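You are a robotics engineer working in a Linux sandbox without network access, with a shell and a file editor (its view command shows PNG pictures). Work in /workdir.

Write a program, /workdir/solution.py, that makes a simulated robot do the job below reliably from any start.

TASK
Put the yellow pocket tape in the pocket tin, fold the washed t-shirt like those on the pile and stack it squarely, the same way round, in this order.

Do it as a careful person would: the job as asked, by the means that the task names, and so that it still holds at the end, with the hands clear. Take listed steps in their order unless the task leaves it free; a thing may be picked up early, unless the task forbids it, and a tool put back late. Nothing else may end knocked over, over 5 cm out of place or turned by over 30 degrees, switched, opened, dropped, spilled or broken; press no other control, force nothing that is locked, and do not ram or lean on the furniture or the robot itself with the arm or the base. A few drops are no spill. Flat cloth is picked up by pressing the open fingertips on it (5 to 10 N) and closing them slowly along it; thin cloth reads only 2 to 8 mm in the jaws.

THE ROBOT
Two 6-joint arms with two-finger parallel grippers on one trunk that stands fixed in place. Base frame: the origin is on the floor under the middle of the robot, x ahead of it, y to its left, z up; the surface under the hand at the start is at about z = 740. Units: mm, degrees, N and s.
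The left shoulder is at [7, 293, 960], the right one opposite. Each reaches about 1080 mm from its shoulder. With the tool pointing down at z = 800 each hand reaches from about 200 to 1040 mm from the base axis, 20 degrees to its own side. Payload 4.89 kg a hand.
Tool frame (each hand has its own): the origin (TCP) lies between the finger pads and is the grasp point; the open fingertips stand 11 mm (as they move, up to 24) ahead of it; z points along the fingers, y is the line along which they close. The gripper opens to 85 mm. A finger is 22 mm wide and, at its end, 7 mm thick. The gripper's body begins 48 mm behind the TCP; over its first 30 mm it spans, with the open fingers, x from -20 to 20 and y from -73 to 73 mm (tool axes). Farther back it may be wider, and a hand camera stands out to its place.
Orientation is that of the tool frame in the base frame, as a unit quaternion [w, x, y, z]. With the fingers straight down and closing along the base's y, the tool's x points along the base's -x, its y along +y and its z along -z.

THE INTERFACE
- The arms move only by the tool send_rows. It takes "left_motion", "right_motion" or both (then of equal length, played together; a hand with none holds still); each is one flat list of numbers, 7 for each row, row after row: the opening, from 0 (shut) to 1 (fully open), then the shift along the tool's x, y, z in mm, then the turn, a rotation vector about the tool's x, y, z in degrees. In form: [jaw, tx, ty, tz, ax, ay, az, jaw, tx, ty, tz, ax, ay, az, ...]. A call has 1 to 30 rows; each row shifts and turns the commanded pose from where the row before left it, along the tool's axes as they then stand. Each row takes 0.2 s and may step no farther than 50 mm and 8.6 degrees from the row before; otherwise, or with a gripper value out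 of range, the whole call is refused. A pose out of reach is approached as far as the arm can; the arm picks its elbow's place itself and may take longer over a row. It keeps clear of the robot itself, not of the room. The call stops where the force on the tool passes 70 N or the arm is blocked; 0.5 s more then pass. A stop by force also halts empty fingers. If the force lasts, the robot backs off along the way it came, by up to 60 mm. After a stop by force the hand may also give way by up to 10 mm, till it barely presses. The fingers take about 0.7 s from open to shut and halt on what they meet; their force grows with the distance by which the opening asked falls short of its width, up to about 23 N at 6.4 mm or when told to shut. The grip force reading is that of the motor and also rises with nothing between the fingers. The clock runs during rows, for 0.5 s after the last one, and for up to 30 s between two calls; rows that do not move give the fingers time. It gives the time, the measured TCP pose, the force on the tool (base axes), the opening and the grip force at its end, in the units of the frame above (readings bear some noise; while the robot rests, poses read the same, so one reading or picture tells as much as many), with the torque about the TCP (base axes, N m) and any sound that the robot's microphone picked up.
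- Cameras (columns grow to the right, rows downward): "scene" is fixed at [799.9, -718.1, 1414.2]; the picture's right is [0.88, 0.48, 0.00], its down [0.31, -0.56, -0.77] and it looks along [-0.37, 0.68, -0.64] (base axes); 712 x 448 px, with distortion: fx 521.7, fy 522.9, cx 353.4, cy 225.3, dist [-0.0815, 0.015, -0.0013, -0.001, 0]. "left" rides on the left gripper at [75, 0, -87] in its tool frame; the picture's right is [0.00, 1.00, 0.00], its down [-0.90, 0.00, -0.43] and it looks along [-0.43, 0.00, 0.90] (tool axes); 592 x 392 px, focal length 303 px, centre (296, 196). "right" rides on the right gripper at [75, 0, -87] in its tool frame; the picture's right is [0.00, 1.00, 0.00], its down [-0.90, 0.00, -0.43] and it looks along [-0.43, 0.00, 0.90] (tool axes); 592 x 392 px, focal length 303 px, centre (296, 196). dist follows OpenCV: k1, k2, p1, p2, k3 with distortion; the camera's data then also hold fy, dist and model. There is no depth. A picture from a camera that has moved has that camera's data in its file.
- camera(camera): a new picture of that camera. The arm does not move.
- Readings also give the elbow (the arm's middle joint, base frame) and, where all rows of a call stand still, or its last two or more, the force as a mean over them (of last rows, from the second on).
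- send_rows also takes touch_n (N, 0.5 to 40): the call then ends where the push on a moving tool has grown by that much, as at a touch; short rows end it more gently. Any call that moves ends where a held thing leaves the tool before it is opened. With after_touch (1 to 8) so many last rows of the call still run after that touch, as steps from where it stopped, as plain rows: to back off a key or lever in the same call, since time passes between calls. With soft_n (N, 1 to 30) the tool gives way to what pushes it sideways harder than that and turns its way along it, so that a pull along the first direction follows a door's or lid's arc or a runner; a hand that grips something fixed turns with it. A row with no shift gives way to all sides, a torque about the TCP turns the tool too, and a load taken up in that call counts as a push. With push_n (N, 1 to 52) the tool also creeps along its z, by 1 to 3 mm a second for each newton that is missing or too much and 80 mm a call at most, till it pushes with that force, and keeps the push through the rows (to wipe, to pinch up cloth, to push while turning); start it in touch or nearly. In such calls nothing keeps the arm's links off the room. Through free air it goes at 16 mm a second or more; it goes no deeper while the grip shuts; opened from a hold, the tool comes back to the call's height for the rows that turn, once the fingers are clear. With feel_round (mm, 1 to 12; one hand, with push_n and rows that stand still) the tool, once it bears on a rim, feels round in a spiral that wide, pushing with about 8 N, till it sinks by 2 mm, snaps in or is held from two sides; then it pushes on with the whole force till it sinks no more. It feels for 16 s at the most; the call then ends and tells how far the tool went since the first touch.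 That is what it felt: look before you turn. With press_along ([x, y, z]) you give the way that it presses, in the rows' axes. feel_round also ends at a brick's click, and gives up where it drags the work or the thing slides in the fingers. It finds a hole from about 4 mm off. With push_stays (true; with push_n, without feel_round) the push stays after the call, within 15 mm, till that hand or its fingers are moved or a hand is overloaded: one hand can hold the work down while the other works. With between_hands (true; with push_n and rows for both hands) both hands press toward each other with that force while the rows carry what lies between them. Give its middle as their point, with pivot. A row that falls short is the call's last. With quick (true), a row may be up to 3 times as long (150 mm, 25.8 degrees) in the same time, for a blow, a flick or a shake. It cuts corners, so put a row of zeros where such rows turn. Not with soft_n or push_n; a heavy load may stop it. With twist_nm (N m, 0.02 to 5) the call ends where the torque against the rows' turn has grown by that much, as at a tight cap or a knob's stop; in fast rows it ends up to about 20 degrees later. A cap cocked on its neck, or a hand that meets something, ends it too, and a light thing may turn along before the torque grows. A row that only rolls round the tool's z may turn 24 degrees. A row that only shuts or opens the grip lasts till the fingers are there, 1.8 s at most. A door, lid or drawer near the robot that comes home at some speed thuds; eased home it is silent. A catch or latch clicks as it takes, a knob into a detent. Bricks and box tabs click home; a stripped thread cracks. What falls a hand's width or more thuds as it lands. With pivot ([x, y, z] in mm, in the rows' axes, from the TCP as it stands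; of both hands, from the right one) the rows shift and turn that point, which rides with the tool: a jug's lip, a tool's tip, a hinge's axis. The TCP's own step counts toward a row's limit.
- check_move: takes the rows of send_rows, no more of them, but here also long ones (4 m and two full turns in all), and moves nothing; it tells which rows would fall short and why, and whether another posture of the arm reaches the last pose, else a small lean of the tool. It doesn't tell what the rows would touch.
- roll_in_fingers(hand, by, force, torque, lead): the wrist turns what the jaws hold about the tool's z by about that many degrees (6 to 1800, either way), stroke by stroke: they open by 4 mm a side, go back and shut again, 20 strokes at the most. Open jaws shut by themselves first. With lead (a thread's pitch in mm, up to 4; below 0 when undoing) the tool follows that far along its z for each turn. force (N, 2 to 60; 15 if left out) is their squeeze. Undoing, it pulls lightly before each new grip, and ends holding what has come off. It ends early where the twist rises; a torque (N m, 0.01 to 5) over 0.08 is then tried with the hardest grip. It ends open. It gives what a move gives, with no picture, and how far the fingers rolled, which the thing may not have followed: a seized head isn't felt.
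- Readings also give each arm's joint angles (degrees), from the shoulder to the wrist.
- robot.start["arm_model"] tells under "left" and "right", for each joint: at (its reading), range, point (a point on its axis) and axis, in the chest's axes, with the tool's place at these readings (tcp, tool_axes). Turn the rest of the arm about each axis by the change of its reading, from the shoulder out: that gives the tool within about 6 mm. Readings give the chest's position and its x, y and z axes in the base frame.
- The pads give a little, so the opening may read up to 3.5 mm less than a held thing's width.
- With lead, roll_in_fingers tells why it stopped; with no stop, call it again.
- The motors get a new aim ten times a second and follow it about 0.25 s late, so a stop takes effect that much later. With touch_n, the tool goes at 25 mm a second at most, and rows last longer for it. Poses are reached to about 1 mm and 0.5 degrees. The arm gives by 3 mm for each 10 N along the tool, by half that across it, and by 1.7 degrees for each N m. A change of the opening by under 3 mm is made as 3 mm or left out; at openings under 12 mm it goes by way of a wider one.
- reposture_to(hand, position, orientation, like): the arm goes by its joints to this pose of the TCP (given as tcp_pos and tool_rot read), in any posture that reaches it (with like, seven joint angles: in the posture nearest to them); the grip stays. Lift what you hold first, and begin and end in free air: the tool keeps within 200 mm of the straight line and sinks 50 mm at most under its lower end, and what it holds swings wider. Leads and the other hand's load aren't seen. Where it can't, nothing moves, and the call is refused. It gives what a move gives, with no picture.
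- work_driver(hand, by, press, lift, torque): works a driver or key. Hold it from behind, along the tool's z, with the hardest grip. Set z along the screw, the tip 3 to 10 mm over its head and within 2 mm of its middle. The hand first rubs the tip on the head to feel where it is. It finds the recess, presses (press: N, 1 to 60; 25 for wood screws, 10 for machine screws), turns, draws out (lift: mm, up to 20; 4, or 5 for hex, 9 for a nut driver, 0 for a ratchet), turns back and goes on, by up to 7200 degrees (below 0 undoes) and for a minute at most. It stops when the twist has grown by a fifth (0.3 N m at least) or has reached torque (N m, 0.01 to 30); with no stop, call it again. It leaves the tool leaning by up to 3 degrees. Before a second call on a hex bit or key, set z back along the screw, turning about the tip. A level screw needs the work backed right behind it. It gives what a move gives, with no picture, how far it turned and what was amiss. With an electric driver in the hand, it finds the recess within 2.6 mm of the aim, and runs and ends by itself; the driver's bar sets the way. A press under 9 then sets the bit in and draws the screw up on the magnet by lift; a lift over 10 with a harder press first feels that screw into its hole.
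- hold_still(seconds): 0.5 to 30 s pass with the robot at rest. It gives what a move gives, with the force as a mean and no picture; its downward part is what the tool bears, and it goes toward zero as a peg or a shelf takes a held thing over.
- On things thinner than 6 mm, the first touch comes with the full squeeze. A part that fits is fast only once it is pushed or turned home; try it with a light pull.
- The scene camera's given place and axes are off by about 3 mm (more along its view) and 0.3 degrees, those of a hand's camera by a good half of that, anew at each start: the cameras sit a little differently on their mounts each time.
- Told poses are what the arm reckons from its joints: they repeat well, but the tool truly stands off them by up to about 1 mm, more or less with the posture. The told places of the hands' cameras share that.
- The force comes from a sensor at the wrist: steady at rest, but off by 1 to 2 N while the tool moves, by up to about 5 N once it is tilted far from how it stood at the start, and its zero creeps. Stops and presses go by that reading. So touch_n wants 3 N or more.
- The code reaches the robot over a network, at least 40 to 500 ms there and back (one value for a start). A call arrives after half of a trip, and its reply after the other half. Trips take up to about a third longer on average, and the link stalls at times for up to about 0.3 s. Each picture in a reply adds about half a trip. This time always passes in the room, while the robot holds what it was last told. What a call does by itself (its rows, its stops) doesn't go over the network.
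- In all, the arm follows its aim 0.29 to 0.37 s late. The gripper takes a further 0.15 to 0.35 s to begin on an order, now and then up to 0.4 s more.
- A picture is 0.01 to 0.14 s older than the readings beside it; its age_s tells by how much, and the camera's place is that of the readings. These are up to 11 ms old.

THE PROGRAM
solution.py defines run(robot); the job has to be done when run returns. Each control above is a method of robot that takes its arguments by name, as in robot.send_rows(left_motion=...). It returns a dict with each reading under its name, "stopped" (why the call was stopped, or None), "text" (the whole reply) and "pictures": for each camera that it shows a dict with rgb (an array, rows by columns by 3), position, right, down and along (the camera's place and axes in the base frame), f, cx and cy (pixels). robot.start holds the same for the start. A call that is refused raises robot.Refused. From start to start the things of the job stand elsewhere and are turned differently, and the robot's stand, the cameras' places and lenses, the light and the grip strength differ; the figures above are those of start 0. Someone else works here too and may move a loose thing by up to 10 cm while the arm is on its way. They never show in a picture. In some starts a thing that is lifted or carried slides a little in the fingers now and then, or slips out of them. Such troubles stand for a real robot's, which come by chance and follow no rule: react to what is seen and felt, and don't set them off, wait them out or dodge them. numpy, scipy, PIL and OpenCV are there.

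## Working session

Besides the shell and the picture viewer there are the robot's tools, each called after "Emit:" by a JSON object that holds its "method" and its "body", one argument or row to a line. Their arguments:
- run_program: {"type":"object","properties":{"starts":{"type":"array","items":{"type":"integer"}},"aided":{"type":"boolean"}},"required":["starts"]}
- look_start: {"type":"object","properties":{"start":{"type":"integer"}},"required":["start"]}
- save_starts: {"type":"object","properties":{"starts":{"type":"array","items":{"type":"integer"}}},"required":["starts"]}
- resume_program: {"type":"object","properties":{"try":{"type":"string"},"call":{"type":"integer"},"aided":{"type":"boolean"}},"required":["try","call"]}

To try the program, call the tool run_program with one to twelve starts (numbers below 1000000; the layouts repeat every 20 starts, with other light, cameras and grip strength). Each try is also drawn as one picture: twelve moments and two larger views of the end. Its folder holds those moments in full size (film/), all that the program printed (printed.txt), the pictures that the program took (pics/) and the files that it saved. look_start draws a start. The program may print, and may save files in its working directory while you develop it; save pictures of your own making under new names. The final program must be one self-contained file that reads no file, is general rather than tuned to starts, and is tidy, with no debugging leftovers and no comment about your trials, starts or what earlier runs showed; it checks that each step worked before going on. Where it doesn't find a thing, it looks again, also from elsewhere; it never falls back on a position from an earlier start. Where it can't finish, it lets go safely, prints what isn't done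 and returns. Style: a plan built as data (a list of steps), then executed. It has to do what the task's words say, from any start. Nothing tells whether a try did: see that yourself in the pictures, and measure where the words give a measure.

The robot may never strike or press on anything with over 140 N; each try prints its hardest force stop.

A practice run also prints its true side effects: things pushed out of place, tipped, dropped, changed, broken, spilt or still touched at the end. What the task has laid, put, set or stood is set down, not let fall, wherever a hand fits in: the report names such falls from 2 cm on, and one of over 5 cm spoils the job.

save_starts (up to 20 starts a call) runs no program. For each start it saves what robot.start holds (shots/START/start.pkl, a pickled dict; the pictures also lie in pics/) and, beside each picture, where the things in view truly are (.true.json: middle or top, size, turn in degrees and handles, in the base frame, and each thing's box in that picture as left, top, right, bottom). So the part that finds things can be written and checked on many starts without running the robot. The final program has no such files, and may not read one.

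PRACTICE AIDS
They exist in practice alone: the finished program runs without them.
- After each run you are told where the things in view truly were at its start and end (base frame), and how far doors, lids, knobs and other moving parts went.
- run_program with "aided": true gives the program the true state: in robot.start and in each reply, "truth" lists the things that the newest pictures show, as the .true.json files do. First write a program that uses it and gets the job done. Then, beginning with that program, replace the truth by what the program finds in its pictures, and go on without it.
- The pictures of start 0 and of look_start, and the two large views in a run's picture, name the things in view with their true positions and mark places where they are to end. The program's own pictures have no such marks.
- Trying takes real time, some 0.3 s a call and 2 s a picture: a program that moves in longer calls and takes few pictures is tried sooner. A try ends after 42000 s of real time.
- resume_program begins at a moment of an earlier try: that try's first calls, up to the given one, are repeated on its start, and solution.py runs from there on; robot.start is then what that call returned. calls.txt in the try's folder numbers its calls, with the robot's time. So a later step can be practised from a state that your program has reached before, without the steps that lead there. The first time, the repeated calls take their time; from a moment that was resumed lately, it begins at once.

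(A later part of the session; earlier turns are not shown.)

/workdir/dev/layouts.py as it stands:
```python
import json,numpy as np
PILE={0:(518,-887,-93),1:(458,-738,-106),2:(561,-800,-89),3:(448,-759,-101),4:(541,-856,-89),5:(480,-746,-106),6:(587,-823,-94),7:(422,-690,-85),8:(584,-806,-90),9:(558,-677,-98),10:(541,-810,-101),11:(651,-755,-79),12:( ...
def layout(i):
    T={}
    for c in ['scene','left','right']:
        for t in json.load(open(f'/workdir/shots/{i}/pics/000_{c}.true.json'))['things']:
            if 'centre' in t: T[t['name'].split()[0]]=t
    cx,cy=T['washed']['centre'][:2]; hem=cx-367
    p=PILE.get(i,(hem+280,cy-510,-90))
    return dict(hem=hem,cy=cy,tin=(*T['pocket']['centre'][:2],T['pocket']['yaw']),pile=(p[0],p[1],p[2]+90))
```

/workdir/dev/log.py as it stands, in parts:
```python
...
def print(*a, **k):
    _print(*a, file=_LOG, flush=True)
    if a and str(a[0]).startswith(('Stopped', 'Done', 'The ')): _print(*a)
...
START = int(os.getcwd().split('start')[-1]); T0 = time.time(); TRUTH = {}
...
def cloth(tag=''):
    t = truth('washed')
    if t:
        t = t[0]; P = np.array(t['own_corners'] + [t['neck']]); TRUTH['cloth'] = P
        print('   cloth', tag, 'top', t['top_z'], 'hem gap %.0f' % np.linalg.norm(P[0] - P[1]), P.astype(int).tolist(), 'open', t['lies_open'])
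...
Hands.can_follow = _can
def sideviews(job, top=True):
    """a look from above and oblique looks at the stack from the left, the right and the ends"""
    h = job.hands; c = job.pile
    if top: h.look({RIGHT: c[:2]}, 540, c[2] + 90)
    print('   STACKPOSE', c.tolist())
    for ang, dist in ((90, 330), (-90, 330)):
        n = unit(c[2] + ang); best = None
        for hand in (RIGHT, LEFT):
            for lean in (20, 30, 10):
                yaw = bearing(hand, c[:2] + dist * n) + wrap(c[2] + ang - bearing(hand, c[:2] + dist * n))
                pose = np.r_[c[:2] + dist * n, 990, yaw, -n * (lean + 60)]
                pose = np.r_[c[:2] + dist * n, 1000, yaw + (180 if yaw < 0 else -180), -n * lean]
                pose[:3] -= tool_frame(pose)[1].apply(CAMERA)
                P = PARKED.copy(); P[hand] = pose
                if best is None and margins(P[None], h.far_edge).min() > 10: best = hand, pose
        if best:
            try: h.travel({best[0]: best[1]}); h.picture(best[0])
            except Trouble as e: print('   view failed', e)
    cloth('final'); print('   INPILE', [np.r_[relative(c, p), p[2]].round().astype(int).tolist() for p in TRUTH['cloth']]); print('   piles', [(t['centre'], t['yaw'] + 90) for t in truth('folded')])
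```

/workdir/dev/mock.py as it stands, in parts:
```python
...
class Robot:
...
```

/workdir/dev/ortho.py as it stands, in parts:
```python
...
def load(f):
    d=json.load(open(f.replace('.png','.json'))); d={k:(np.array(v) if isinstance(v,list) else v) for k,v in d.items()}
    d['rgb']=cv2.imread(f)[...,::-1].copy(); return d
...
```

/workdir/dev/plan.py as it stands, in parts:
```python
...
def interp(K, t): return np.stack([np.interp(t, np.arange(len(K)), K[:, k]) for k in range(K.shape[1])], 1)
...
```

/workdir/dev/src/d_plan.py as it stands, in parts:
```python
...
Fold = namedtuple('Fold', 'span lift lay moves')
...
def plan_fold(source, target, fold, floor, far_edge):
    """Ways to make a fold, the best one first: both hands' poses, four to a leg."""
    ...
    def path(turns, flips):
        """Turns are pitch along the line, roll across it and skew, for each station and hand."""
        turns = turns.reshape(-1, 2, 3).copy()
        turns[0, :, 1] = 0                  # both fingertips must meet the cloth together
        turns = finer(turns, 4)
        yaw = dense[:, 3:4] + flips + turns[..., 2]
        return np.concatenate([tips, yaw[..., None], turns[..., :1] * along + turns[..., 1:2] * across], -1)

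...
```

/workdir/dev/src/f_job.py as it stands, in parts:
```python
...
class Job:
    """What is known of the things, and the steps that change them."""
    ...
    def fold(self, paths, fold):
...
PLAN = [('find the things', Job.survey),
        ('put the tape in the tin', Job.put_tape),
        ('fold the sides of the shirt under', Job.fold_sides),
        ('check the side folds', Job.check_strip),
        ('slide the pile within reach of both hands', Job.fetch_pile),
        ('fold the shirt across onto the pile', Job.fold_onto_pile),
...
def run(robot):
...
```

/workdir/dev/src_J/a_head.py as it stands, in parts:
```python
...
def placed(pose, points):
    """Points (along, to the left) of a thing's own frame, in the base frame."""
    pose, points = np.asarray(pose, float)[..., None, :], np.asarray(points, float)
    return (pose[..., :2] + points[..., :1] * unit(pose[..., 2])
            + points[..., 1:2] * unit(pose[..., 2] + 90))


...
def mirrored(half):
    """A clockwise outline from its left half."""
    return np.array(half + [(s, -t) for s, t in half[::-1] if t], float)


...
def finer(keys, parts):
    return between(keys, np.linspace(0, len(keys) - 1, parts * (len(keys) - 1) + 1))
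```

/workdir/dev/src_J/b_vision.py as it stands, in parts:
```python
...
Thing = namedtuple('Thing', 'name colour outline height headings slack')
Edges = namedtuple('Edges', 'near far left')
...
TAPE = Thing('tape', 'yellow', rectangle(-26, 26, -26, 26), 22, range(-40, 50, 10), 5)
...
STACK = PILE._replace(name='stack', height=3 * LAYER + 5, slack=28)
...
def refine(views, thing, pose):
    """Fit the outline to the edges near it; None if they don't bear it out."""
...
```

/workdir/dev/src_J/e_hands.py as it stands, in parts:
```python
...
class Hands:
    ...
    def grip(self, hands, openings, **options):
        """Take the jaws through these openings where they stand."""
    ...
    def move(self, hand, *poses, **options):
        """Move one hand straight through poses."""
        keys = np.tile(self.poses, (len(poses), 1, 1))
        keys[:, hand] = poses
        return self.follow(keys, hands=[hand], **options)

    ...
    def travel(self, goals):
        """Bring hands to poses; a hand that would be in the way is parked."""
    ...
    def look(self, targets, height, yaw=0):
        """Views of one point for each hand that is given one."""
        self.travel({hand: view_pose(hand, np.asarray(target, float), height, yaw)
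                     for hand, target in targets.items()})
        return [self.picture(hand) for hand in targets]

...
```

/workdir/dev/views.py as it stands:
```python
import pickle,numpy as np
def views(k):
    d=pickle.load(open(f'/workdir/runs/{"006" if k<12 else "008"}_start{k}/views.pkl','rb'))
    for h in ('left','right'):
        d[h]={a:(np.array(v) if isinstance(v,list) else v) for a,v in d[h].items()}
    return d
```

View /workdir/dev/a.png

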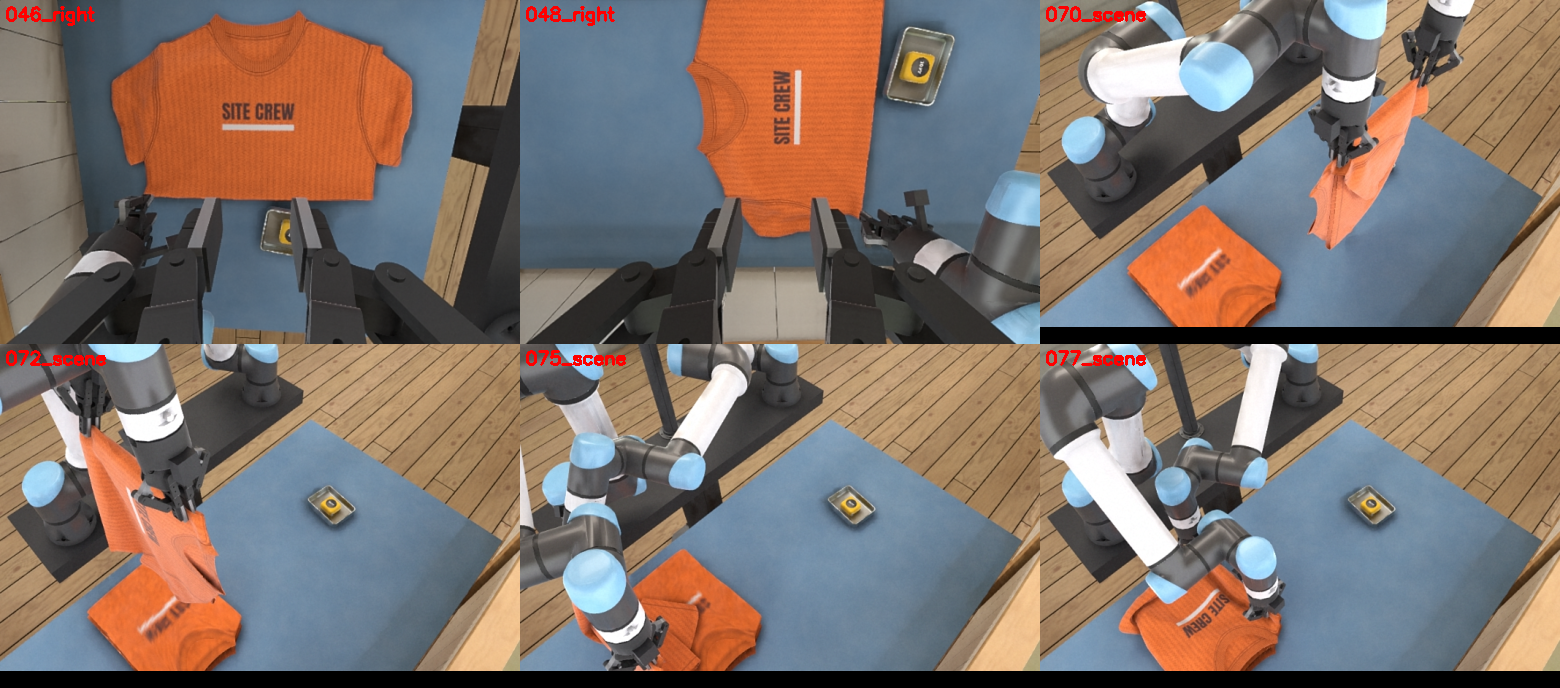

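```bash
cd /workdir; which gcc cc g++ clang tcc rustc; python -c "import mujoco" ; python -c "import numba"; for r in runs/018_start* runs/013_start*; do echo $r $(grep -A1 -E "HALF|found side-folded" $r/log.txt | grep -o "top [0-9.]*" | tr '\n' ' ') final $(grep "cloth final" $r/log.txt | grep -o "top [0-9.]*"); done; python - <<'E'
import json
t=json.load(open('/workdir/shots/2/pics/000_scene.true.json')) if __import__('os').path.exists('/workdir/shots/2/pics/000_scene.true.json') else None
import glob
print(glob.glob('/workdir/shots/2/*'),glob.glob('/workdir/shots/2/pics/*'))
print(t)
E
grep -E "cloth|fold<" runs/018_start14/log.txt | cut -c1-190 | head -12
```

```text
runs/018_start1 top 764.0 final top 838.0
runs/018_start14 top 770.0 final top 852.0
runs/018_start16 top 763.0 final top 845.0
runs/018_start2 top 771.0 final top 844.0
runs/018_start4 top 771.0 final top 842.0
runs/018_start6 top 764.0 final top 852.0
runs/013_start1 final
runs/013_start14 final
runs/013_start16 final
runs/013_start2 final
runs/013_start4 final
runs/013_start6 final
['/workdir/shots/2/start.pkl', '/workdir/shots/2/pics'] ['/workdir/shots/2/pics/000_scene.png', '/workdir/shots/2/pics/000_left.json', '/workdir/shots/2/pics/000_left.png', '/workdir/shots/2/pics/000_scene.json', '/workdir/shots/2/pics/000_scene.true.json', '/workdir/shots/2/pics/000_right.true.json', '/workdir/shots/2/pics/000_right.png', '/workdir/shots/2/pics/000_left.true.json', '/workdir/shots/2/pics/000_right.json']
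{'time_s': 0.0, 'things': [{'name': 'yellow pocket tape', 'centre': [413.0, 112.0, 753.0], 'size': [52.0, 52.0, 26.0], 'yaw': -76.0, 'tilt': 0, 'foot_top_z': [740.0, 766.0], 'box': [361, 198, 389, 223]}, {'name': 'pocket tin', 'top': [571.0, 213.0, 743.0], 'size': [90.0, 120.0], 'yaw': -98.0}, {'name': 'washed orange crew t-shirt', 'centre': [655.0, -240.0, 742.0], 'corners': [[288.0, 9.0, 742.0], [288.0, -489.0, 742.0], [828.0, -612.0, 742.0], [828.0, 132.0, 742.0]], 'top_z': 747.0, 'own_corners': [[288.0, 9.0, 742.0], [288.0, -489.0, 742.0], [837.0, -602.0, 741.0], [837.0, 122.0, 741.0]], 'lies_open': 1.0, 'neck': [968.0, -240.0, 742.0], 'box': [137, 209, 524, 459]}, {'name': 'pocket tin', 'centre': [571.0, 213.0, 754.0], 'size': [130.0, 100.0, 28.0], 'yaw': -8.0, 'tilt': 0, 'foot_top_z': [740.0, 768.0], 'box': [421, 194, 487, 252]}]}
   cloth  top 747.0 hem gap 498 [[338, 9, 742], [338, -489, 742], [888, -602, 741], [887, 122, 741], [1019, -240, 742]] open 1.0
 76.4 ( 400) _follow<travel<pinch<fold<fold_sides     | [669 -23 772 -90   0  -1] F[0 0 0] w42.5 | [ 668 -454  770  -90    0    0] F[0 0 1] w42.5 
 77.9 ( 414) _follow<pinch<fold<fold_sides            | [669 -24 746 -90   0  -1] F[0 0 0] w42.5 | [ 669 -454  745  -90    0   -1] F[0 0 0] w42.5 
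 83.1 ( 668) grip<pinch<fold<fold_sides               | [670 -25 743 -90   0  -1] F[0 0 6] w4.5 | [ 669 -454  743  -90    0   -1] F[2 0 7] w4.5 
 87.0 ( 830) _follow<fold<fold_sides                  | [ 670  -22 1140  -90   12   -9] F[ 0 -1 -2] w4.5 | [ 670 -453 1143  -90   20   -4] F[ 2  0 -1] w4.0 
   cloth  top 1156.0 hem gap 480 [[643, 3, 822], [641, -477, 824], [653, -496, 903], [662, 1, 893], [671, -240, 805]] open 0.08
 91.3 ( 972) _follow<fold<fold_sides                  | [ 980   55 1119  -74   38  -12] F[ 2  1 -1] w4.0 | [1099 -358 1120  -74   53    5] F[ 2  0 -1] w4.0 
   cloth  top 1134.0 hem gap 486 [[965, 80, 800], [1103, -386, 800], [1078, -398, 890], [984, 80, 873], [1037, -155, 786]] open 0.08
 99.3 (1202) _follow<fold<fold_sides                  | [636 -46 752 -74  10   1] F[0 0 1] w4.0 | [ 755 -459  752  -74   10    2] F[1 0 2] w3.5 
   cloth  top 770.0 hem gap 474 [[914, 55, 744], [1051, -399, 742], [951, -443, 741], [834, 69, 741], [1015, -158, 742]] open 0.53
101.2 (1248) grip<release<fold<fold_sides             | [636 -45 752 -74  10   2] F[ 0  0 -1] w34.0 | [ 755 -459  751  -74   10    2] F[0 0 1] w33.5 
102.8 (1257) _follow<withdraw<release<fold<fold_sides | [630 -46 810 -74  10   2] F[ 0  0 -1] w34.0 | [ 749 -460  811  -74   10    2] F[0 0 0] w33.5 which: no gcc in (/usr/local/sbin:/usr/local/bin:/usr/sbin:/usr/bin:/sbin:/bin)
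which: no cc in (/usr/local/sbin:/usr/local/bin:/usr/sbin:/usr/bin:/sbin:/bin)
which: no g++ in (/usr/local/sbin:/usr/local/bin:/usr/sbin:/usr/bin:/sbin:/bin)
which: no clang in (/usr/local/sbin:/usr/local/bin:/usr/sbin:/usr/bin:/sbin:/bin)
which: no tcc in (/usr/local/sbin:/usr/local/bin:/usr/sbin:/usr/bin:/sbin:/bin)
which: no rustc in (/usr/local/sbin:/usr/local/bin:/usr/sbin:/usr/bin:/sbin:/bin)
Traceback (most recent call last):
  File "<string>", line 1, in <module>
    import numba
ModuleNotFoundError: No module named 'numba'
```

```bash
cd /workdir/dev; python - <<'E'
import cv2,numpy as np,glob
ims=[]
for r,n in (('018_start2',None),('018_start14',None),('018_start16',None)):
    fs=sorted(glob.glob(f'/workdir/runs/{r}/pics/*t.png'))
    print([f.split('/')[-1] for f in fs[-5:]])
    im=cv2.imread(fs[-2]); ims.append(cv2.resize(im[120:300,300:520],None,fx=2.3,fy=2.3,interpolation=cv2.INTER_CUBIC))
top=[]
for r in ('018_start2','018_start14','018_start16'):
    fs=sorted(glob.glob(f'/workdir/runs/{r}/pics/*t.png'))
    im=cv2.imread(fs[-4]); top.append(cv2.resize(im[0:300,150:450],(506,506),interpolation=cv2.INTER_CUBIC))
cv2.imwrite('a.png',np.vstack([np.hstack(ims),np.hstack(top)]))
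E
```

```text
['062_right.png', '083_right.png', '085_right.png', '088_right.png', '097_right.png']
['062_right.png', '083_right.png', '085_right.png', '088_right.png', '097_right.png']
['061_right.png', '082_right.png', '084_right.png', '087_right.png', '096_right.png']
```

View /workdir/dev/a.png

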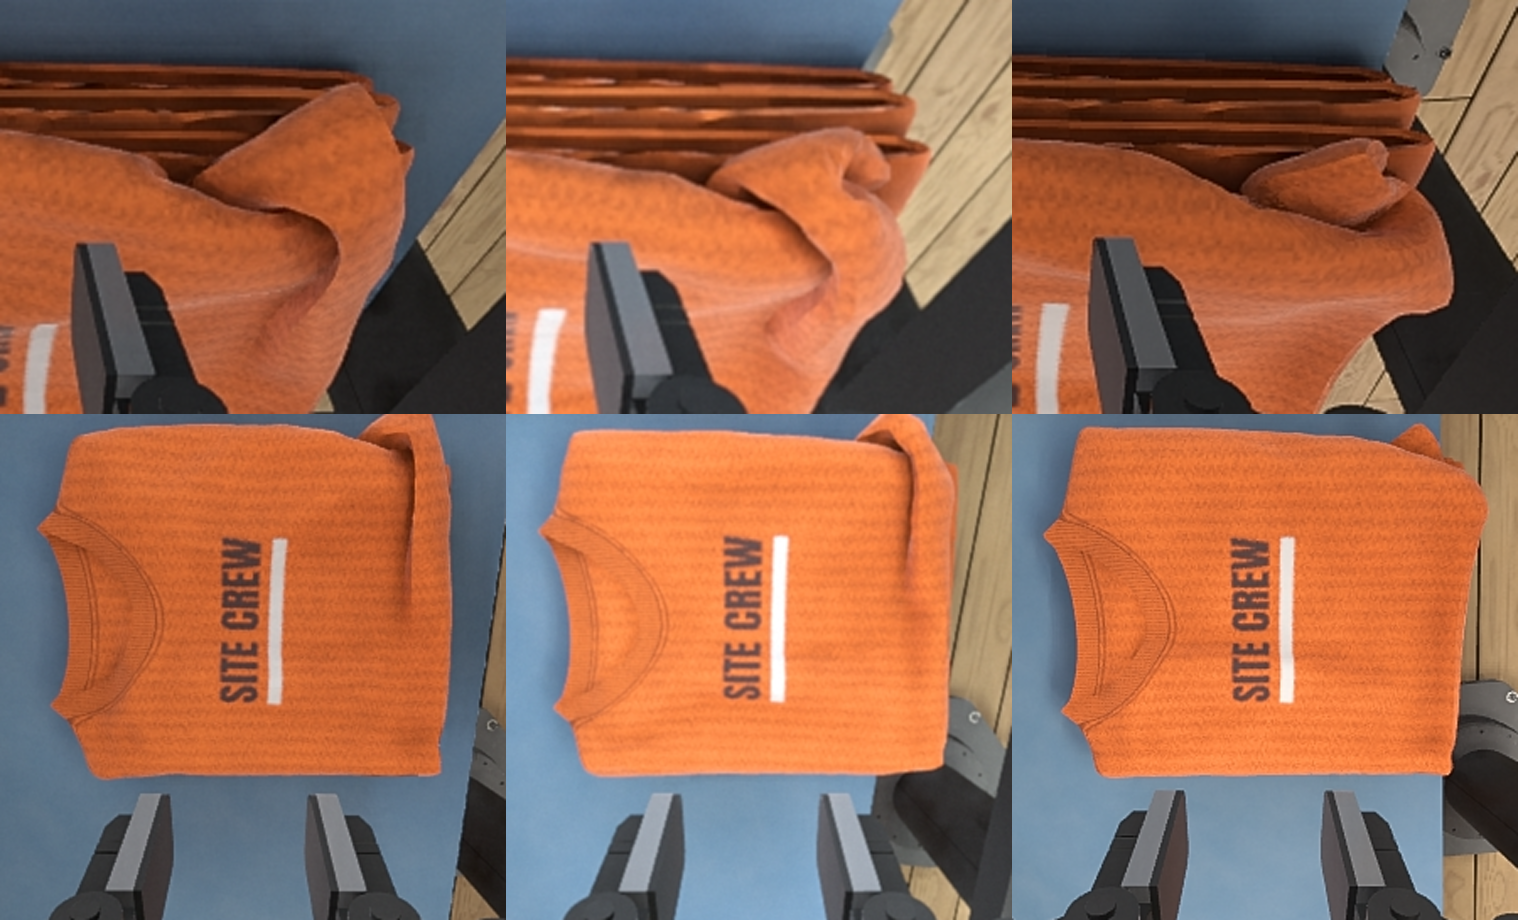

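```bash
cd /workdir/dev; python -c "
import mujoco; print(mujoco.__version__)
import scipy,numpy; print(scipy.__version__,numpy.__version__)"; nproc; free -g | head -2; python -c "import matplotlib; print(matplotlib.__version__)"
```

```text
3.10.0
1.16.1 2.3.5
2
               total        used        free      shared  buff/cache   available
Mem:               3           0           3           0           0           3Traceback (most recent call last):
  File "<string>", line 1, in <module>
    import matplotlib; print(matplotlib.__version__)
    ^^^^^^^^^^^^^^^^^
ModuleNotFoundError: No module named 'matplotlib'
```

```bash
mkdir -p /workdir/dev/sim; cd /workdir/dev/sim; cat > cloth.py <<'E'
"""own toy model of the shirt (frame: x along, y left, metres inside)"""
import numpy as np, mujoco, cv2, time, pickle
from scipy.spatial import Delaunay
HALF=[(0,249),(412,249),(395,296),(530,381),(645,215),(670,143),(700,78),(681,0)]
def mesh(h=27.6):
    nb=int(round(249/h)); ts=np.linspace(-249,249,2*nb+1); ns=int(round(680/h))
    top=lambda t: np.interp(abs(t),[0,78,143,215,249],[681,700,670,645,622])
    P=[];idx={}
    for j,t in enumerate(ts):
        for i in range(ns+1):
            s=i*680/ns
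            if s>430: s=430+(s-430)*(top(t)-430)/250
            idx[i,j]=len(P);P.append((s,t))
    T=[]
    def quad(a,b,c,d,f):
        T.extend([(a,b,c),(a,c,d)] if f else [(a,b,d),(b,c,d)])
    for j in range(2*nb):
        for i in range(ns): quad(idx[i,j],idx[i+1,j],idx[i+1,j+1],idx[i,j+1],(i+j)%2)
    i0=int(round(412/(680/ns)))
    for sg,j in ((1,2*nb),(-1,0)):
        prev=[idx[i,j] for i in range(i0,ns+1)]; root=np.array([P[k] for k in prev]); m=4
        cuff=np.linspace((395,sg*296),(530,sg*381),len(prev))
        for k in range(1,m+1):
            row=[]
            for p in root+(cuff-root)*k/m: row.append(len(P));P.append(tuple(p))
            for i in range(len(row)-1):
                q=(prev[i],prev[i+1],row[i+1],row[i]); quad(*(q if sg>0 else q[::-1]),(i+k)%2)
            prev=row
    return np.array(P),np.array(T)
class Sim:
    def __init__(s,h=27.6,young=3e4,mu=0.6,dt=0.002,pile=None,rad=0.0015,it=30):
        s.P,s.T=mesh(h); n=len(s.P)
        pts=' '.join('%.5f %.5f %.4f'%(p[0]/1e3,p[1]/1e3,rad) for p in s.P)
        xml=f'''<mujoco><option timestep="{dt}" solver="CG" iterations="{it}" tolerance="1e-6" integrator="Euler" jacobian="sparse" density="1.2" viscosity="0"/><size memory="300M"/>
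<worldbody><geom type="plane" size="3 3 .1" friction="{mu}"/><body mocap="true" pos="5 5 0"><geom type="box" size=".180 .140 .03" pos="0 0 .03" friction="{mu}"/></body>
<flexcomp name="c" type="direct" dim="2" radius="{rad}" mass="0.15" point="{pts}" element="{' '.join(map(str,s.T.ravel()))}">
<contact selfcollide="auto" internal="false" condim="3" friction="{mu}" solref="0.006 1" solimp=".95 .99 .0005"/><edge equality="true" solref="0.005 1" solimp=".97 .99 .001" damping="0"/>
<elasticity young="{young}" poisson="0" thickness="0.002" elastic2d="bend"/></flexcomp></worldbody></mujoco>'''
        s.m=mujoco.MjModel.from_xml_string(xml); s.d=mujoco.MjData(s.m); s.n=n
        s.m.dof_damping[:]=0.15/n*1.5; s.X0=np.c_[s.P,np.full(n,rad*1e3)]; mujoco.mj_forward(s.m,s.d); s.pins={}
    @property
    def X(s): return s.X0+s.d.qpos.reshape(-1,3)*1e3
    def setX(s,X): s.d.qpos[:]=((X-s.X0)/1e3).ravel(); s.d.qvel[:]=0
    def drive(s,ids,path,T):
        """path(u)-> positions of ids"""
        dt=s.m.opt.timestep; N=max(1,int(T/dt)); dofs=(np.array(ids,int)[:,None]*3+np.arange(3)).ravel()
        s.m.dof_armature[:]=0; s.m.dof_armature[dofs]=50; s.m.body_simple[:]=s.m.body_simple
        s.m.dof_M0[:]=s.m.body_mass[-1]+s.m.dof_armature
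        for k in range(N):
            if len(ids): s.d.qvel[dofs]=((path((k+1)/N)-s.X[ids])/1e3/dt).ravel()
            mujoco.mj_step(s.m,s.d)
    def rest(s,T): s.drive([],None,T)
def render(X,T,P,eye,at,f=900,size=(420,420),box=None,up=(1,0,0)):
    z=np.array(at,float)-eye; z/=np.linalg.norm(z); x=np.cross(z,up); x/=np.linalg.norm(x); y=np.cross(z,x)
    R=np.array([x,y,z]); im=np.full((size[1],size[0],3),(170,130,90),np.uint8); zb=np.full(size[::-1],1e9)
    def pr(Y): C=(Y-eye)@R.T; return np.c_[C[:,:2]/C[:,2:]*f+np.array(size)/2,C[:,2]]
    U=pr(X)
    for t in T:
        a,b,c=U[t]; n=np.cross(X[t[1]]-X[t[0]],X[t[2]]-X[t[0]]); n/=np.linalg.norm(n)+1e-9
        x0,y0=np.maximum(0,U[t,:2].min(0).astype(int)); x1,y1=np.minimum(size,U[t,:2].max(0).astype(int)+2)
        if x1<=x0 or y1<=y0: continue
        gx,gy=np.meshgrid(np.arange(x0,x1),np.arange(y0,y1)); den=(b[1]-c[1])*(a[0]-c[0])+(c[0]-b[0])*(a[1]-c[1])
        if abs(den)<1e-6: continue
        w0=((b[1]-c[1])*(gx-c[0])+(c[0]-b[0])*(gy-c[1]))/den; w1=((c[1]-a[1])*(gx-c[0])+(a[0]-c[0])*(gy-c[1]))/den; w2=1-w0-w1
        d=w0*a[2]+w1*b[2]+w2*c[2]; ok=(w0>=0)&(w1>=0)&(w2>=0)&(d<zb[y0:y1,x0:x1])
        front=n@(eye-X[t[0]])>0; sh=.3+.7*abs(n@np.array([.35,.35,.87]))
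        zb[y0:y1,x0:x1][ok]=d[ok]; im[y0:y1,x0:x1][ok]=np.array((60,130,250) if front else (110,190,230))*sh
    if box is not None: cv2.polylines(im,[np.int32(pr(np.array(box,float))[:,:2])],True,(0,255,0),1)
    return im
E
cat > t1.py <<'E'
from cloth import *
import sys
for young in map(float,sys.argv[1:]):
    s=Sim(young=young); X=s.X.copy(); sf=330; R=14
    d=sf-X[:,0]; a=np.clip((d+np.pi*R/2)/R,0,np.pi); m=d>-np.pi*R/2
    # hem half goes under: chest on top
    Y=X.copy(); c=sf+np.pi*R/2
    Y[:,2]=2+2*R
    Y[m,0]=c-R*np.sin(a[m])+np.maximum(0,d[m]-np.pi*R/2); Y[m,2]=2+R+R*np.cos(a[m])
    s.setX(Y); t=time.time(); s.rest(1.0); Z=s.X
    print(young,s.n,'time',time.time()-t,'top',Z[:,2].max(),'minx',Z[:,0].min(),'ncon',s.d.ncon,'v',abs(s.d.qvel).max(),flush=True)
E
python t1.py 1e4 1e5 & sleep 0; python t1.py 3e4 3e5; wait
```

```text
10000.0 582 time 3.4121086597442627 top 29.753777579165373 minx 320.5064655609948 ncon 100 v 0.49203233426348264
30000.0 582 time 4.385317325592041 top 15.816501765056959 minx 324.9053711726411 ncon 100 v 0.4549053233772292
100000.0 582 time 3.8923723697662354 top 119.1167302535369 minx 317.5661993598123 ncon 100 v 6.7998415925376605
300000.0 582 time 3.944798231124878 top 8.57138462638547 minx 322.08950722811755 ncon 100 v 1.1981333552963738
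```

```bash
cd /workdir/dev; rm -rf sim; cat build.sh; cat > x6.py <<'E'
def option_c(sf=330, t=137, r=137, inset=35):
    dL, dR = 150 - t + 9, 148 - r
    first = Fold(430, [(sf, 0, 2, -90, 0), (sf, 0, 405, -90, 0)], [(695, 0, 380, -90, 10), (sf + 25, 0, 35, -90, 10), (sf + 5, 0, 12, -90, 10)], [(1, 35, 0), (2, 35, 1.5), (4, 25, 0)])
    a, b = sf + inset, 633
    mid = (a + b) / 2; m = mid - 700 + 181
    second = Fold(b - a, [(mid, t, 4, 0, 0), (mid, t - 100, 530 - dL, 0, 0)],
        [(m, n, z, 0, 0) for n, z in ((48 + 2 * dR, 530 - dL), (-204 + dR, 272 - dL - dR), (-144 + dR, 265 - dL - dR), (111 - dL, 24), (136 - dL, 18))], [(1, 40, 0), (2, 35, 1.5), (4, 25, 0), (6, 25, 0)])
    area = mirrored([(sf - 3, 249), (395, 296), (530, 381), (660, 249), (700, 78)])
    thing = Thing('half-folded shirt', 'cloth', mirrored([(sf + 2, 249), (412, 249), (395, 296), (530, 381), (650, 249), (670, 143), (700, 78), (681, 0)]), 6, range(-180, 180, 3), 28)
    return first, second, thing, area, np.arange(-120, 121, 8)
DEV_PICS = 1
V = (START // 20 - 50) % 12
KW = {0: dict(r=125), 7: dict(inset=18), 8: dict(inset=75), 10: dict(r=149)}.get(V, {})
FIRST_FOLD, SECOND_FOLD, MIDWAY, MIDWAY_AREA, MIDWAY_HEADINGS = option_c(**KW)
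OFF = np.zeros((7, 2, 3))
if V == 1: OFF[3:5, LEFT, 2] = 30
if V == 2: OFF[3:5, LEFT, 2] = -30
if V == 3: OFF[2:5, LEFT, 1] = 35
if V == 4: OFF[2:5, LEFT, 1] = -35
if V == 5: OFF[3:5, :, 0] = -45
if V == 6: OFF[3:5, :, 0] = 45
if V == 9: SECOND_FOLD = SECOND_FOLD._replace(moves=[(1, 40, 0), (2, 35, 1.5), (6, 48, 0)])
if V == 11: OFF[3, :, 1:] = 45, 35; OFF[4, :, 1:] = 40, 5; OFF[5, :, 1:] = -60, 10
print('VARIANT', V, KW)
def wide(job):
    global PINCH_OPENING, PINCH_FORCE
    PINCH_OPENING, PINCH_FORCE = .7, 8
def check(job):
    middle = placed(job.strip, [(515, 0)])[0]
    views = job.hands.look({RIGHT: middle}, 560, job.strip[2]) + job.hands.look({RIGHT: middle}, 560, job.strip[2] + 90)
    pose = refine(views, MIDWAY, job.strip); print('   HALF planned', job.strip, 'seen', pose); cloth()
    if pose is not None: job.strip = pose
def onto(job):
    paths = plan_fold(job.strip, job.pile, SECOND_FOLD, job.floor, job.edges.far)
    off = OFF.copy(); off[..., :2] = placed((0, 0, job.pile[2]), OFF.reshape(-1, 3)).reshape(7, 2, 2)
    for p in paths: p[..., :3] += finer(off, 4)
    job.fold(paths, SECOND_FOLD); job.look_of_pile = STACK
def fix(job):
    h = job.hands; c = job.pile
    def at(a, l, z, yaw=0): return np.r_[placed(c, [(a, l)])[0], z, c[2] + yaw, 0, 0]
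    kind = V % 4; print('FIX', kind)
    if kind == 0:      # press
        h.jaws[RIGHT] = 0.15; h.travel({RIGHT: at(-158, -120, 880, -90)}); h.move(RIGHT, at(-158, -120, 808, -90), step=8); h.move(RIGHT, at(-158, -120, 880, -90), step=15)
    if kind == 1:      # tuck from the side
        h.jaws[RIGHT] = 0.3; h.travel({RIGHT: at(-150, -215, 880, -90)}); h.move(RIGHT, at(-150, -215, 802, -90), step=20); h.move(RIGHT, at(-150, -148, 802, -90), step=10); h.move(RIGHT, at(-150, -200, 802, -90), at(-150, -200, 880, -90), step=20)
    if kind == 2:      # stroke toward the near end
        h.jaws[RIGHT] = 0.3; h.travel({RIGHT: at(-90, -110, 880)}); h.move(RIGHT, at(-90, -110, 816), step=10); h.move(RIGHT, at(-200, -110, 816), step=10); h.move(RIGHT, at(-200, -110, 880), step=20)
    if kind == 3:      # pinch the corner and lift it a little
        h.jaws[RIGHT] = 0.5; h.travel({RIGHT: at(-150, -115, 880, 0)}); h.move(RIGHT, at(-150, -115, 812, 0), step=10)
        h.grip([RIGHT], [.5] * 3 + [.375, .25, .125, 0, 0], push_n=5)
        h.move(RIGHT, at(-165, -120, 860), at(-172, -122, 830), step=10); h.grip([RIGHT], [.4]); h.move(RIGHT, at(-172, -122, 890), step=20)
PLAN[3] = ('check', check)
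PLAN[5] = ('onto', onto)
PLAN.insert(4, ('wide', wide))
PLAN[7:] = [('park', Job.finish), ('views', sideviews), ('fix', fix), ('views', sideviews)]
E
python - <<'E'
s=open('/workdir/dev/log.py').read()
s=s.replace("for ang, dist in ((90, 330), (-90, 330)):","for ang, dist in SIDES:").replace("def sideviews","SIDES = ((-90, 330),)\ndef sideviews")
open('/workdir/dev/log.py','w').write(s)
E
./build.sh log.py x6.py; cat mock.py | head -60
```

```text
#!/bin/bash
cd /workdir/dev; cat src/[a-z]_*.py "$@" > /workdir/solution.py
import sys,pickle,time,json
exec(''.join(open(f).read() for f in sorted(__import__('glob').glob('/workdir/dev/src/[a-z]_*.py'))))
from layouts import layout
from views import views as saved
np.set_printoptions(linewidth=200,suppress=True,precision=0)
class Robot:
    class Refused(Exception): pass
    def __init__(s,k):
        s.start=pickle.load(open(f'/workdir/shots/{k}/start.pkl','rb')); s.r=dict(s.start); s.t=0; s.worst=[]; s.yaw=[0,0]; s.calls=0
    def send_rows(s,**kw):
        s.calls+=1; r=dict(s.r); r['stopped']=None; P=[]; n=max(len(v)//7 for k,v in kw.items() if 'motion' in k)
        assert 1<=n<=30
        for h in BOTH:
            p=np.array(r[NAMES[h]+'_tcp_pos']); R=Rotation.from_quat(np.roll(r[NAMES[h]+'_tool_rot'],-1)); Q=[]
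            rows=np.reshape(kw.get(NAMES[h]+'_motion',[-1,0,0,0,0,0,0]*n),(-1,7)); assert len(rows)==n
            for row in rows:
                assert np.linalg.norm(row[1:4])<=50 and np.linalg.norm(row[4:])<=8.6,row
                p=p+R.apply(row[1:4]); R=R*Rotation.from_rotvec(row[4:],degrees=True); Q.append(hand_pose(p,R,s.yaw[h])); s.yaw[h]=Q[-1][3]
            r[NAMES[h]+'_tcp_pos']=p; r[NAMES[h]+'_tool_rot']=np.roll(R.as_quat(),1); P.append(Q)
            if row[0]>=0: assert row[0]<=1; r[NAMES[h]+'_grip_width']=max(4,85*row[0]) if not (row[0]==.5) else 52
        m=margins(np.array(P).swapaxes(0,1),FAR).min(0); s.t+=n*.2+.8
        if m.min()<12: print('   call',s.calls,sys._getframe(3).f_code.co_name,sys._getframe(4).f_code.co_name,m)
        s.r=r; return r
    def check_move(s,**kw): return {'text':'ok'}
    def hold_still(s,seconds): s.t+=seconds; return s.r
    def camera(s,camera): return {'pictures':{camera:None}}
View=lambda p:None
for k in map(int,sys.argv[1:]):
    L=layout(k); FAR=L['hem']+752; t=[t for t in saved(k)['truth'] if 'tape' in t['name']][0]
    T={'tape':np.array([*t['centre'][:2],t['yaw']]),'tin':np.array(L['tin']),'shirt':np.array([L['hem'],L['cy'],0.]),'pile':np.array(L['pile'],float)}
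    def locate(views,thing,near=None):
        if near is None: return T[thing.name]
        job=sys._getframe(1).f_locals['self']
        if thing is TAPE and job.hands.jaws[0]==.78: return T['tin']
        return getattr(job,{'side-folded shirt':'strip','stack':'pile'}.get(thing.name,thing.name))
    table_edges=lambda v:Edges(L['hem']-38,FAR,L['cy']+735)
    print('layout',k); r=Robot(k); t0=time.time(); run(r); print('  time %.0f calls %d cpu %.0f'%(r.t,r.calls,time.time()-t0),flush=True)
```

```bash
cd /workdir/dev; cat > mock6.py <<'E'
import sys
src=open('mock.py').read().split("for k in map")[0]
exec(src)
START=int(sys.argv[2]); cloth=lambda *a:None; sideviews=lambda job:None; 
exec(open(sys.argv[1]).read())
refine=lambda v,t,p:p
k=START%20
L=layout(k); FAR=L['hem']+752; t=[t for t in saved(k)['truth'] if 'tape' in t['name']][0]
T={'tape':np.array([*t['centre'][:2],t['yaw']]),'tin':np.array(L['tin']),'shirt':np.array([L['hem'],L['cy'],0.]),'pile':np.array(L['pile'],float)}
def locate(views,thing,near=None):
    if near is None: return T[thing.name]
    job=sys._getframe(1).f_locals['self']
    if thing is TAPE and job.hands.jaws[0]==.78: return T['tin']
    return getattr(job,{'side-folded shirt':'strip','stack':'pile'}.get(thing.name,thing.name))
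table_edges=lambda v:Edges(L['hem']-38,FAR,L['cy']+735)
r=Robot(k); t0=time.time(); run(r); print('  time %.0f calls %d cpu %.0f'%(r.t,r.calls,time.time()-t0),flush=True)
E
(for s in 1022 1102; do python mock6.py x6.py $s; done > o0.txt 2>&1 &  for s in 1222 1162; do python mock6.py x6.py $s; done > o1.txt 2>&1; wait); cat o0.txt o1.txt | cut -c1-200
```

```text
VARIANT 1 {}
   call 21 withdraw release [  7. 111. 486. 193. 254. 591. 221. 379. 614. 253. 180.]
   HALF planned [626. 462. -88.] seen [626. 462. -88.]
FIX 1
Done.
  time 149 calls 45 cpu 44
VARIANT 5 {}
   call 21 withdraw release [  7. 111. 486. 193. 254. 591. 221. 379. 614. 253. 180.]
   HALF planned [626. 462. -88.] seen [626. 462. -88.]
   call 37 fold onto [ -7.  27. 299. 713. 250. 251. 102. 417. 447. 237. 451.]
   call 38 fold onto [  5.  38. 309. 682. 253. 152. 305. 435. 428. 221. 373.]
FIX 1
Done.
  time 149 calls 45 cpu 38
VARIANT 11 {}
   call 21 withdraw release [  7. 111. 486. 193. 254. 591. 221. 379. 614. 253. 180.]
   HALF planned [626. 462. -88.] seen [626. 462. -88.]
FIX 3
Done.
  time 151 calls 47 cpu 44
VARIANT 8 {'inset': 75}
   call 21 withdraw release [  7. 111. 486. 193. 254. 591. 221. 379. 614. 253. 180.]
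   HALF planned [626. 462. -88.] seen [626. 462. -88.]
FIX 0
Done.
  time 147 calls 44 cpu 49
```

```bash
cd /workdir/dev; sed -i 's/OFF\[3:5, :, 0\] = -45/OFF[3:5, :, 0] = -32/' x6.py; ./build.sh log.py x6.py
```

```text
(no output)
```

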